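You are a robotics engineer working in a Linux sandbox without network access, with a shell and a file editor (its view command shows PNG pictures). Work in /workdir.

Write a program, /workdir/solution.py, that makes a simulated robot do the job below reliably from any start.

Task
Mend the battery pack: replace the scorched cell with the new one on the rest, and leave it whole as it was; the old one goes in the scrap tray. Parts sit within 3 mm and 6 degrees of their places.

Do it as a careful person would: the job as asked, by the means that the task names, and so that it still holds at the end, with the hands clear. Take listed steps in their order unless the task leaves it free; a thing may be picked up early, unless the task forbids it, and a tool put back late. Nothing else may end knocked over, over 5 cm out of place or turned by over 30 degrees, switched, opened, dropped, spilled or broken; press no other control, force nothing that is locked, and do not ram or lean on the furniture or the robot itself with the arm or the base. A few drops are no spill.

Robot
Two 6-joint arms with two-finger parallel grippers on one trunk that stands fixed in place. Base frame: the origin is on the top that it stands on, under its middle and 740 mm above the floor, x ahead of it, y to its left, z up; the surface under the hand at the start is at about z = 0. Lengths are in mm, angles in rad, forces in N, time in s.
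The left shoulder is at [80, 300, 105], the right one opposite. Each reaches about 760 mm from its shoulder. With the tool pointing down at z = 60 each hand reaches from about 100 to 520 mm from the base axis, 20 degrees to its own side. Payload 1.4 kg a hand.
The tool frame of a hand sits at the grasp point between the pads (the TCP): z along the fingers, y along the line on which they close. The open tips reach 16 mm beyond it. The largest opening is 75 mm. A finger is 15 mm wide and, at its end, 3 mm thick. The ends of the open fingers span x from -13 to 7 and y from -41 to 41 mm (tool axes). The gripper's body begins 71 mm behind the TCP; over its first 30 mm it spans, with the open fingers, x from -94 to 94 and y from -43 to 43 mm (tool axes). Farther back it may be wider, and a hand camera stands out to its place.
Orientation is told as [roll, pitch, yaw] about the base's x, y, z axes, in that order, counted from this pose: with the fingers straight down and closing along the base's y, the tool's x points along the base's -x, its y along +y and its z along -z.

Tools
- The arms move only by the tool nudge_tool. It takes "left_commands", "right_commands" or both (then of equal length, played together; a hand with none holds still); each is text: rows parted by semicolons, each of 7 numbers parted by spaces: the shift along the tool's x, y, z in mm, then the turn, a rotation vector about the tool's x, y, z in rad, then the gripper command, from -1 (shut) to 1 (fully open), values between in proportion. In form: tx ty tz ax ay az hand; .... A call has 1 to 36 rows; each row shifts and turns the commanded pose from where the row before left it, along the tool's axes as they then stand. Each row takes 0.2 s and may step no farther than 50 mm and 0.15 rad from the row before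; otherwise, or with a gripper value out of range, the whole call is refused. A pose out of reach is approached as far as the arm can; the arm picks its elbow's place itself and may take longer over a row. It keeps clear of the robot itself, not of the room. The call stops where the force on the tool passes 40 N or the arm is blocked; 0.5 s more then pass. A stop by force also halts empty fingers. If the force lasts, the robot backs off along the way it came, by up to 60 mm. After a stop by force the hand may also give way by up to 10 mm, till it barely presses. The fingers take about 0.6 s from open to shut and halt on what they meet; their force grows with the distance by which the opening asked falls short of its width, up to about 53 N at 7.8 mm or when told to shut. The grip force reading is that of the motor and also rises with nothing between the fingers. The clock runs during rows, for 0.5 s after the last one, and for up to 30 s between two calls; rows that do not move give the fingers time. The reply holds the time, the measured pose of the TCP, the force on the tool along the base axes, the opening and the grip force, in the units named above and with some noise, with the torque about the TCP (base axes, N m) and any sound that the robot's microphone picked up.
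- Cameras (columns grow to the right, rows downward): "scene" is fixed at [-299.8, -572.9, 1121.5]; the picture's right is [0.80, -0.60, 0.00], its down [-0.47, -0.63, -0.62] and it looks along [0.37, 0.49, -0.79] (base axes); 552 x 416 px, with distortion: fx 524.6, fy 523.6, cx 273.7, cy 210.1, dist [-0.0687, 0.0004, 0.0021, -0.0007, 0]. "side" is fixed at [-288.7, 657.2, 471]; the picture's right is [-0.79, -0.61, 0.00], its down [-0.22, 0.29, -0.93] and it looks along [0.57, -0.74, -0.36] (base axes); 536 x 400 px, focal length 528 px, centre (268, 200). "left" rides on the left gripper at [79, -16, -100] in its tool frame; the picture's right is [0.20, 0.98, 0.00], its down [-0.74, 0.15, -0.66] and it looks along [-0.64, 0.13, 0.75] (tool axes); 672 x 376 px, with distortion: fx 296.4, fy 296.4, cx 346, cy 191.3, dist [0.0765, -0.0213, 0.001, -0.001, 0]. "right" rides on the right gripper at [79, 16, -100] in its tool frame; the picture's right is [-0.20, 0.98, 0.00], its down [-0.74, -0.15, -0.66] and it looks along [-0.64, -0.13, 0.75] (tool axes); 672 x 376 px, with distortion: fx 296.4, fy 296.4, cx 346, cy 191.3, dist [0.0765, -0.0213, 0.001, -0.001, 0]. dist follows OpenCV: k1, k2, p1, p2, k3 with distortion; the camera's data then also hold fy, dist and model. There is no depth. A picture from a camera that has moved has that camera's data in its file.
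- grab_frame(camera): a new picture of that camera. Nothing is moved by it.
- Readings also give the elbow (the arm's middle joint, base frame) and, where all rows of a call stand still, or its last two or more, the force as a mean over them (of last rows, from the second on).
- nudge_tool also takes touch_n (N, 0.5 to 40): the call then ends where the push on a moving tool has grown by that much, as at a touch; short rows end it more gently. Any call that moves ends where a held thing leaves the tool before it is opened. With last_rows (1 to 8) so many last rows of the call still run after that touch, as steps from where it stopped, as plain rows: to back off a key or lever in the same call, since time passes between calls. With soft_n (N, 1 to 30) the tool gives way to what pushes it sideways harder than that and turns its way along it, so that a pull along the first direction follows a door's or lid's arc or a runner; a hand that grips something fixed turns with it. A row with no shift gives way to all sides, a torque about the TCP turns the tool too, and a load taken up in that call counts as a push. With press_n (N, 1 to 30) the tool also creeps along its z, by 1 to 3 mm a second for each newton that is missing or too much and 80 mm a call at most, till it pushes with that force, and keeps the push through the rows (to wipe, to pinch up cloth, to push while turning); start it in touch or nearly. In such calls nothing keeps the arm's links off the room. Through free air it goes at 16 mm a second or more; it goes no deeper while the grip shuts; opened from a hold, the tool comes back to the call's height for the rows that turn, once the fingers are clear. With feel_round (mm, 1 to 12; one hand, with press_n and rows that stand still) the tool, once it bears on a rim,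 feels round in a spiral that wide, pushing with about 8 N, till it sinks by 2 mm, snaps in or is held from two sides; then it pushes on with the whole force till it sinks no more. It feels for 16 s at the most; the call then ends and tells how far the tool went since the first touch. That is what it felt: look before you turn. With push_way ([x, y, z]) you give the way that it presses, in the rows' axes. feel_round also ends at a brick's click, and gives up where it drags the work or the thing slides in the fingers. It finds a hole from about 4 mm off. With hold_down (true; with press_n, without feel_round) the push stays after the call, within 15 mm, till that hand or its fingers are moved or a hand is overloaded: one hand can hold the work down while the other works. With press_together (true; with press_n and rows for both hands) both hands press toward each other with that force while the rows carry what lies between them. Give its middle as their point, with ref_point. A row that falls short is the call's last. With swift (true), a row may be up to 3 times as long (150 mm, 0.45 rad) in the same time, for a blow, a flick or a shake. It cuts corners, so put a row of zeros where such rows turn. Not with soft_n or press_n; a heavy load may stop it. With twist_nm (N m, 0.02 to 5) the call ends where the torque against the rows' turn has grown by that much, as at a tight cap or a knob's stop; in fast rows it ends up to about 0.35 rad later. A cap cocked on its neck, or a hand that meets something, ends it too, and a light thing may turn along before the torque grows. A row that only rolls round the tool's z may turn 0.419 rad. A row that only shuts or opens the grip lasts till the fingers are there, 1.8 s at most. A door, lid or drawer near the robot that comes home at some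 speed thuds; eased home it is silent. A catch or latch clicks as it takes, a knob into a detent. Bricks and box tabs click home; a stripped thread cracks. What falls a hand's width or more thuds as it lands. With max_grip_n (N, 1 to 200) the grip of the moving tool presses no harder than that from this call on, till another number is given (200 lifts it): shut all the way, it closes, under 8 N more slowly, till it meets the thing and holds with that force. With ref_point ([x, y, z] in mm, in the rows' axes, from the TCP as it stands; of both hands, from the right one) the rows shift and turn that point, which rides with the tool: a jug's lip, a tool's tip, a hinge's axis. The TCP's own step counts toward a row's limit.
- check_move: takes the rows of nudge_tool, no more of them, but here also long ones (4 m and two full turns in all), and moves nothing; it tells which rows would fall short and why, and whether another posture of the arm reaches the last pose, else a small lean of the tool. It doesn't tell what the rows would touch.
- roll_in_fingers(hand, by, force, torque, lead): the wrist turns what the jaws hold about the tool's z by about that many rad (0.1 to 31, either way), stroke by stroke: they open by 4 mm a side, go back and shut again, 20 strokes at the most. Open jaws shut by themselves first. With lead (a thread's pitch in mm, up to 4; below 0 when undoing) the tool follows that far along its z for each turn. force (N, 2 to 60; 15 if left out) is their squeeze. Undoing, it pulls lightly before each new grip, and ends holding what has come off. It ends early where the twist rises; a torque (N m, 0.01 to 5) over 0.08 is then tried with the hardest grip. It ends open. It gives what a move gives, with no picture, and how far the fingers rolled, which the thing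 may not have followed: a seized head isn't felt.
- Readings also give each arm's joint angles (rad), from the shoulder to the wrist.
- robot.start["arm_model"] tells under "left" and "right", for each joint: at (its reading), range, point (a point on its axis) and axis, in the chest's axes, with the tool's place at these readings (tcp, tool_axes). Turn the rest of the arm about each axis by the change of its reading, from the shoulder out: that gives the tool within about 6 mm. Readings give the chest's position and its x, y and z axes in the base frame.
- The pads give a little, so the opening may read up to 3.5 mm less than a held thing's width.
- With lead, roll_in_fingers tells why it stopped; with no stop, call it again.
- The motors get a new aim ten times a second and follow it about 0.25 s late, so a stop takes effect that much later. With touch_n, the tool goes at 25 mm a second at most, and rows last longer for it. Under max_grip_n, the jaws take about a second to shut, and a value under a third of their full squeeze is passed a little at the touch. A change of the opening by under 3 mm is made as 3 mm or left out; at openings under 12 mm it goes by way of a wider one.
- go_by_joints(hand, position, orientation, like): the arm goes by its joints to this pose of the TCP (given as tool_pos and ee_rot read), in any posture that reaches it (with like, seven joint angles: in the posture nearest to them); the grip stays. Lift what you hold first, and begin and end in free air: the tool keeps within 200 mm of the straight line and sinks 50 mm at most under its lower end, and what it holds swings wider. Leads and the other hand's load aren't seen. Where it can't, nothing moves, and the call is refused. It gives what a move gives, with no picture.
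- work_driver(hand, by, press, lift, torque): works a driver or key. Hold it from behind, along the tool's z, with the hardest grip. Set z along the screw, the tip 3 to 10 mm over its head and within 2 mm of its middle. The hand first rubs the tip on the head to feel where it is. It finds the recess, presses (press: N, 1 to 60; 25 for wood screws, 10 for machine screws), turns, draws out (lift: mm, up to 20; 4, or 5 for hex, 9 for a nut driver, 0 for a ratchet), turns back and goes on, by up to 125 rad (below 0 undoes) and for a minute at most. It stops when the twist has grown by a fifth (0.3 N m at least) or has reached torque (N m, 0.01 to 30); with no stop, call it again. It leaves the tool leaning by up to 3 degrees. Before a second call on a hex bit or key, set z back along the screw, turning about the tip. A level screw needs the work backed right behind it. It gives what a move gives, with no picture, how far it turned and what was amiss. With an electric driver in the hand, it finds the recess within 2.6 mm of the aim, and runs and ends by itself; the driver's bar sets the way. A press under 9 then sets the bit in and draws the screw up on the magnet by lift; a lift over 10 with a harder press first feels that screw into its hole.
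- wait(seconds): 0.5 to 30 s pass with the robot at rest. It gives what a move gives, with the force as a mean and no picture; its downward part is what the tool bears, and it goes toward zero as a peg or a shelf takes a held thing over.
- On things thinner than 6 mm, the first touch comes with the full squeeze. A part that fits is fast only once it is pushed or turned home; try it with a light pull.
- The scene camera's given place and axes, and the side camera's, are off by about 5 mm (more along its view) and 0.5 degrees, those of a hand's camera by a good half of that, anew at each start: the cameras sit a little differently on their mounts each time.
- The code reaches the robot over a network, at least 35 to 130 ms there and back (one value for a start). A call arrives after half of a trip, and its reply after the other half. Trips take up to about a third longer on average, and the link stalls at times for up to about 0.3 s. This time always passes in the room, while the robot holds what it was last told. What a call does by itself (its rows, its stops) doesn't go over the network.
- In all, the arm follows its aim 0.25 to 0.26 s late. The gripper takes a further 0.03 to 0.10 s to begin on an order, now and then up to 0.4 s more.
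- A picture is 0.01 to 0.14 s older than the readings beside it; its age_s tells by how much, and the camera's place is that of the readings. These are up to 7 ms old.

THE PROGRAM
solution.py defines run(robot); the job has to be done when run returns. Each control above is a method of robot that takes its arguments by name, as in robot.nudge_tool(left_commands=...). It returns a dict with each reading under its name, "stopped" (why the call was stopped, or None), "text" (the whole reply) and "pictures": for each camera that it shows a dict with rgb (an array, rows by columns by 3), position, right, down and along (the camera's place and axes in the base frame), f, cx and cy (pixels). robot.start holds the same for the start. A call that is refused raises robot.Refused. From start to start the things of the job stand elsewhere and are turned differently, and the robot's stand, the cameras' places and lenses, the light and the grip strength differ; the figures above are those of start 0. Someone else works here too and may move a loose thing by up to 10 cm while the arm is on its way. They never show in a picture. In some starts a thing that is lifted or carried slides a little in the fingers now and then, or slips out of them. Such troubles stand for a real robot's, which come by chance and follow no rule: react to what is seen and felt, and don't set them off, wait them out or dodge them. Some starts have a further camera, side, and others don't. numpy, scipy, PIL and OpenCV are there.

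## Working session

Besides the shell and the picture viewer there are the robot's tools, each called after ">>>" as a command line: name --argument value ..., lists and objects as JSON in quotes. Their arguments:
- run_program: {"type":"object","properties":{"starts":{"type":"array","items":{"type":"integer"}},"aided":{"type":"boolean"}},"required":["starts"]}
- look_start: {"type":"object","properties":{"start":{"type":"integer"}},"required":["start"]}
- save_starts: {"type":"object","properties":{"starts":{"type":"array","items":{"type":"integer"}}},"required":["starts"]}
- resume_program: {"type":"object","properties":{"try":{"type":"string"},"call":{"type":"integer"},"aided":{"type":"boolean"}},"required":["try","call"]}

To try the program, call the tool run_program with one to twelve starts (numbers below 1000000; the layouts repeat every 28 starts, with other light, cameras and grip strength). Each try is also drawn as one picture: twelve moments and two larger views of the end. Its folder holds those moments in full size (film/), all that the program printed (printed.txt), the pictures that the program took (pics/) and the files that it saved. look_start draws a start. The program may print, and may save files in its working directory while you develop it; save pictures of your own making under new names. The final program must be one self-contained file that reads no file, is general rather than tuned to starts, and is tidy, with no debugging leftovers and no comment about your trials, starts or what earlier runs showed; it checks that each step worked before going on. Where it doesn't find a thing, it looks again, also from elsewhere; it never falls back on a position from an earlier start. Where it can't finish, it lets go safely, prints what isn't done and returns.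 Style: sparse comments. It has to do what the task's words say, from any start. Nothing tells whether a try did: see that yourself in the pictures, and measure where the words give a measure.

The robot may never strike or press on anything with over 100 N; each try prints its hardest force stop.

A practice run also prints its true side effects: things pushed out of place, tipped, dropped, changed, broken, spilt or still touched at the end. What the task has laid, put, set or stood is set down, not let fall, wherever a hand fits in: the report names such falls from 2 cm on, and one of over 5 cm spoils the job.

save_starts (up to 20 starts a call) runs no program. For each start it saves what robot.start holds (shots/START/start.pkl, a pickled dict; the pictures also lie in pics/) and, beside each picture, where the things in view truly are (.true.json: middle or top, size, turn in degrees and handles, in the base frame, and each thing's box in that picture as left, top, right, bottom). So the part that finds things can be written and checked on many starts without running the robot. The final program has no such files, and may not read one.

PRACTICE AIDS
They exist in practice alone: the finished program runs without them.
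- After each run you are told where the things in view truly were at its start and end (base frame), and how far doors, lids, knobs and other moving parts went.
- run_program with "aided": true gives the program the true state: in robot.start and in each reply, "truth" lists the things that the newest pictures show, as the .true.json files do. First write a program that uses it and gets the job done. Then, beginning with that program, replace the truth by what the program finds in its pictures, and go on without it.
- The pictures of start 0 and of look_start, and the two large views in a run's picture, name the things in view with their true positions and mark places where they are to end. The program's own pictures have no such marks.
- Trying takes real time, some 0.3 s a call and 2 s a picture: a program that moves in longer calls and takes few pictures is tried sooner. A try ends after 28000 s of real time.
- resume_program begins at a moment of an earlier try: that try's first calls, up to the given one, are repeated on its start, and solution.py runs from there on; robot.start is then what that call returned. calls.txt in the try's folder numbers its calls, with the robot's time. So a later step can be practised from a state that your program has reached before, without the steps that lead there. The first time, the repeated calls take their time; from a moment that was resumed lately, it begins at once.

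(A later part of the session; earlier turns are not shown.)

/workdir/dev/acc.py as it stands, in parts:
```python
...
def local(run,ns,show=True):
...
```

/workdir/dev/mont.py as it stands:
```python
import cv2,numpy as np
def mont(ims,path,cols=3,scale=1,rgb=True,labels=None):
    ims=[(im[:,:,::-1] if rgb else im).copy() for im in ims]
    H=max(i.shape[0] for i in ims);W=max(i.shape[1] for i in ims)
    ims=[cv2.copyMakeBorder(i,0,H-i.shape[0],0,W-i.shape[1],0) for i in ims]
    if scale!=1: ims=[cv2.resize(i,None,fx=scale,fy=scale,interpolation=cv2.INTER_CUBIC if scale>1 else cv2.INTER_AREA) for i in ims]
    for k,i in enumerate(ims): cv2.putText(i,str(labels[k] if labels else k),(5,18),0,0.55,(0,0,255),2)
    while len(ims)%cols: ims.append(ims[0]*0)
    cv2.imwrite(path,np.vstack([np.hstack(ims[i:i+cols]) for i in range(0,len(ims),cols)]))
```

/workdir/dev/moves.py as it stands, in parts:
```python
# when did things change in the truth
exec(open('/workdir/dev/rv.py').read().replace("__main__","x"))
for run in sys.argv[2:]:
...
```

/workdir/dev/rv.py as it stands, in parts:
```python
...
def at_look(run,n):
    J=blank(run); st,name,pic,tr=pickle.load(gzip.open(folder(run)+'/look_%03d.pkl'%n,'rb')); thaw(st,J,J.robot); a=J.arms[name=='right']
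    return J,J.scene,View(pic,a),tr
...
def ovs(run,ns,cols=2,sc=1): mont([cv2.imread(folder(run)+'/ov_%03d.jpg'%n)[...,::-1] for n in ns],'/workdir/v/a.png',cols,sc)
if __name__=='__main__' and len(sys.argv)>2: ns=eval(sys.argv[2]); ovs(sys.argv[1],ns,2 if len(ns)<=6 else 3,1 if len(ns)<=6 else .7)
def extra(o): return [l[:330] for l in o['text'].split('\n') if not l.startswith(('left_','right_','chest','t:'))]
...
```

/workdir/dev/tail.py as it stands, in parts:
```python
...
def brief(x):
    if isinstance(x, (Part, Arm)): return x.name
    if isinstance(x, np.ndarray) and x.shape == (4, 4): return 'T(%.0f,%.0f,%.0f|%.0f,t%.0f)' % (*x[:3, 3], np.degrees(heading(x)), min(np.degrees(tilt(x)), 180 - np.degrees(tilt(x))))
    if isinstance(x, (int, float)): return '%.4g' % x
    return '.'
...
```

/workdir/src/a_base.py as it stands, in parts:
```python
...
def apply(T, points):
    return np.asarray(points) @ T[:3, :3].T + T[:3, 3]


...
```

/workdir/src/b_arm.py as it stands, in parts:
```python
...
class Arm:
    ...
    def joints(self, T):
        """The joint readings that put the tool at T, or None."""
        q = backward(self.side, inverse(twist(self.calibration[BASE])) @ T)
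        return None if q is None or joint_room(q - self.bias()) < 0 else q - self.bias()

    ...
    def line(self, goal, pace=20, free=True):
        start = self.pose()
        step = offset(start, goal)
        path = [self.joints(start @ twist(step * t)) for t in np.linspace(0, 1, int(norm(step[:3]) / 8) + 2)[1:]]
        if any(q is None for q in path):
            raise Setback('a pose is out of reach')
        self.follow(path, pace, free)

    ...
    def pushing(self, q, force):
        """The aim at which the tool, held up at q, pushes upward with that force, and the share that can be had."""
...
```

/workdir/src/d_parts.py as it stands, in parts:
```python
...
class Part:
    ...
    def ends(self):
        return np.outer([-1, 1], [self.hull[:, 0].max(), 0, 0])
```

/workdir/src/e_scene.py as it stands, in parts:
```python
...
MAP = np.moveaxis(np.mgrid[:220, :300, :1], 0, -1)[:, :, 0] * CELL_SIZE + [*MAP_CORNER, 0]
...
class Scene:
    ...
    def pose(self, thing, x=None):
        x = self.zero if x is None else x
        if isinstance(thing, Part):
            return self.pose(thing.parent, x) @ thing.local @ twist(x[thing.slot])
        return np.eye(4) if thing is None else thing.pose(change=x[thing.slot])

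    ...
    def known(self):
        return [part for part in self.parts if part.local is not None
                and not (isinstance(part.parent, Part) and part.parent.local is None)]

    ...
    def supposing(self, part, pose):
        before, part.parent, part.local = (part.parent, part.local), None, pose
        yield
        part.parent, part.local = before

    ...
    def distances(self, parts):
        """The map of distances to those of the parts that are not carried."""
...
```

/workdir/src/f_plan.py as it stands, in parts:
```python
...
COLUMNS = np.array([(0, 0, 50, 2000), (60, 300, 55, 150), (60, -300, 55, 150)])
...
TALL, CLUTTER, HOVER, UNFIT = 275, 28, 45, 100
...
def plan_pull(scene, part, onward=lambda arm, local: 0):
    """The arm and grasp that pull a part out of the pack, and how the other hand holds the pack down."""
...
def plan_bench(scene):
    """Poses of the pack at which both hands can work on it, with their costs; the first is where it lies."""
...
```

View /workdir/v/a.png

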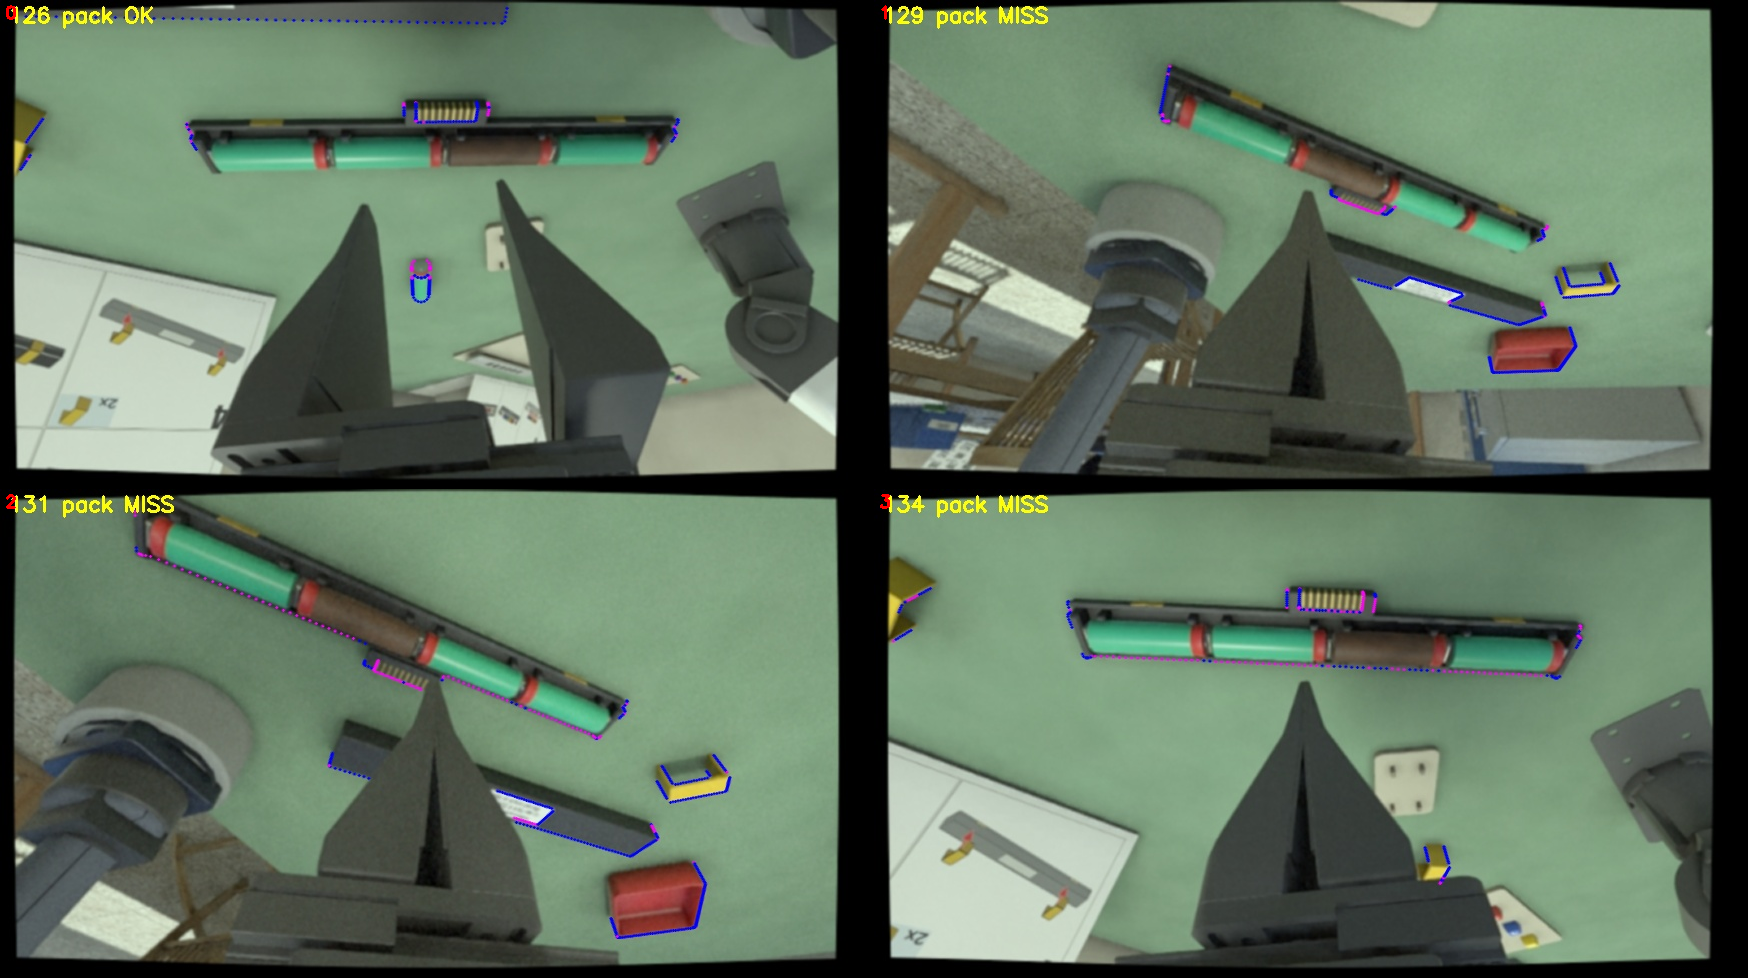

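```bash
cd /workdir; cat > dev/map.py <<'E'
exec(open('/workdir/dev/rv.py').read().replace("__main__","x"))
def draw(S,spots=()):
    im=np.zeros(MAP.shape[:2]+(3,),np.uint8); im[S.bare]=(70,120,70); im[S.from_tall<0]=(250,250,250); im[S.distances(S.known())<=0]=(200,50,50)
    im=cv2.resize(im[::-1,::-1],None,fx=3,fy=3,interpolation=0); px=lambda p:(int((750-p[1])/5*3),int((950-p[0])/5*3))
    for c in COLUMNS: cv2.circle(im,px(c),int(c[2]/5*3),(0,0,255),1)
    for T in spots: a,b=apply(T,S.shell.ends()); cv2.line(im,px(a),px(b),(255,255,0),1)
    cv2.imwrite('/workdir/v/a.png',im[120:,90:-90,::-1])
def able(S,part):
    c,*r=plan_pull(S,part)
    if c>UNFIT: return 'NONE'
    a,g,l,(held,h,o)=r; seat=part.local[0,3]; place=apply(held.local@h,[0,0,12])[0]; s=np.sign(seat-place); lev=(148+s*seat)/(148+s*place)
    p=35*a.pushing(a.joints(S.pose(part)@g),35)[1]; hh=35*a.other.pushing(a.other.joints(S.pose(held)@h),-35)[1]
    return '%s p%.0f h%.0f/%.2f=%.0f%s(%.1f)'%(a.name[0],p,hh,lev,min(p-2,(hh+3)/lev),'g' if o else 'p',c)
E
cat > /tmp/t.py <<'E'
exec(open('/workdir/dev/map.py').read())
J,S,v,tr=at_look('035_start5',24); t=time.time(); B=plan_bench(S); print(len(B)//2,time.time()-t)
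B=sorted(B[::2],key=lambda b:b[0])[:6]; draw(S,[b[1] for b in B[:3]])
for c,T in B:
    with S.supposing(S.shell,T): print('%.1f'%c,brief(T),[able(S,k) for k in S.clips])
E
python3 /tmp/t.py
```

```text
42 44.59417748451233
0.0 T(315,170,0|90,t0) ['r p29 h35/1.58=24p(5.3)', 'l p26 h17/1.19=17p(13.4)']
0.3 T(275,170,0|112,t0) ['r p28 h35/1.59=24p(7.9)', 'l p24 h19/1.19=18p(11.0)']
0.7 T(255,210,0|112,t0) ['r p27 h35/1.59=24p(5.7)', 'l p29 h16/1.19=16p(13.8)']
1.5 T(355,130,0|68,t0) ['r p27 h35/1.58=24p(5.6)', 'l p28 h18/1.27=17p(15.6)']
2.9 T(375,170,0|68,t0) ['r p24 h35/1.58=22p(4.9)', 'l p32 h15/1.28=14p(19.9)']
2.9 T(195,-150,0|157,t0) ['r p31 h20/1.27=18p(18.3)', 'l p30 h35/1.58=24p(7.3)']
```

View /workdir/v/a.png

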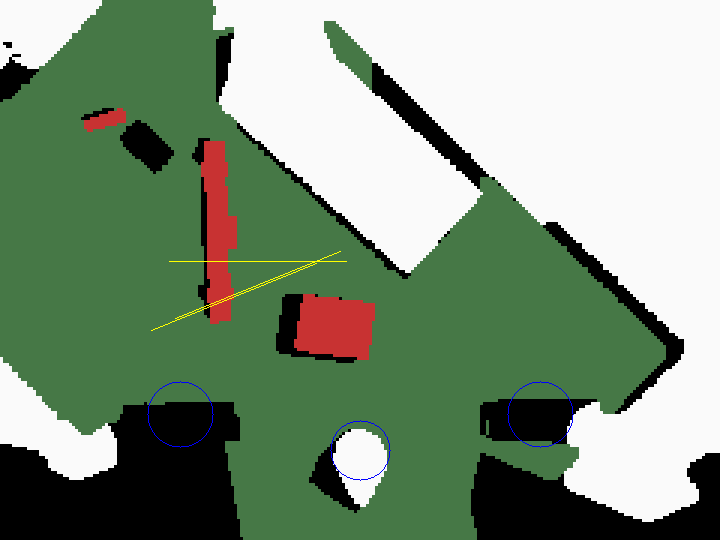

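```bash
cd /workdir; cat > dev/pulls.py <<'E'
import sys,glob,re
for d in sorted(sum([glob.glob('/workdir/runs/%s_start*'%r) for r in sys.argv[1:]],[])):
    try: L=open(d+'/notes.txt').read().split('\n')
    except: continue
    out=[];cur=None;last=None
    for l in L:
        if ' pull_out ' in l: cur=l.split()[3][:2]; last=None
        m=re.search(r'push \w (\d+) \[.*?\] F \[(.*?)\]',l)
        if cur and m:
            if last is None: peak=0
            last=m[1]; peak=max(peak,-float(m[2].split()[-1]))
        if cur and last and (' withdraw' in l or 'SETBACK' in l): out.append('%s%s/%d%s'%(cur,last,peak,'!'*('tight' in l))); cur=None
    print(d[-11:],' '.join(out))
E
python3 dev/pulls.py 032 033 034 035
```

```text
/032_start0 cl23/19 cl16/12 sc23/12
/032_start3 cl19/16 cl19/13 sc16/7
/032_start4 cl19/17 cl27/19 sc23/10
/032_start5 cl35/19! cl35/20! cl35/19!
/032_start6 cl16/12 cl23/19 sc23/12
/032_start9 cl35/22 cl19/16
/034_start0 cl16/7 cl19/16 sc27/14
/034_start3 cl19/18 cl27/15 sc16/7
/034_start4 cl19/13 cl19/15 sc19/10
/034_start5 cl27/19
/034_start8 cl16/10 cl23/19 sc23/12
/034_start9 cl23/15 cl16/11 sc19/10
035_start10 cl16/13 cl31/15
035_start11 cl19/17 cl23/21 sc19/9
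035_start12 cl23/18 cl19/12 sc19/10
035_start13 cl16/18 cl19/16 sc19/11
035_start21 cl23/15 cl16/13 sc19/11
/035_start5 cl35/21! cl35/20! cl35/19! cl35/20! cl35/22! cl35/20! cl35/19! cl35/20!
/035_start6 cl19/10 cl19/16 sc23/13
/035_start7 cl19/12 cl19/16 sc23/10
```

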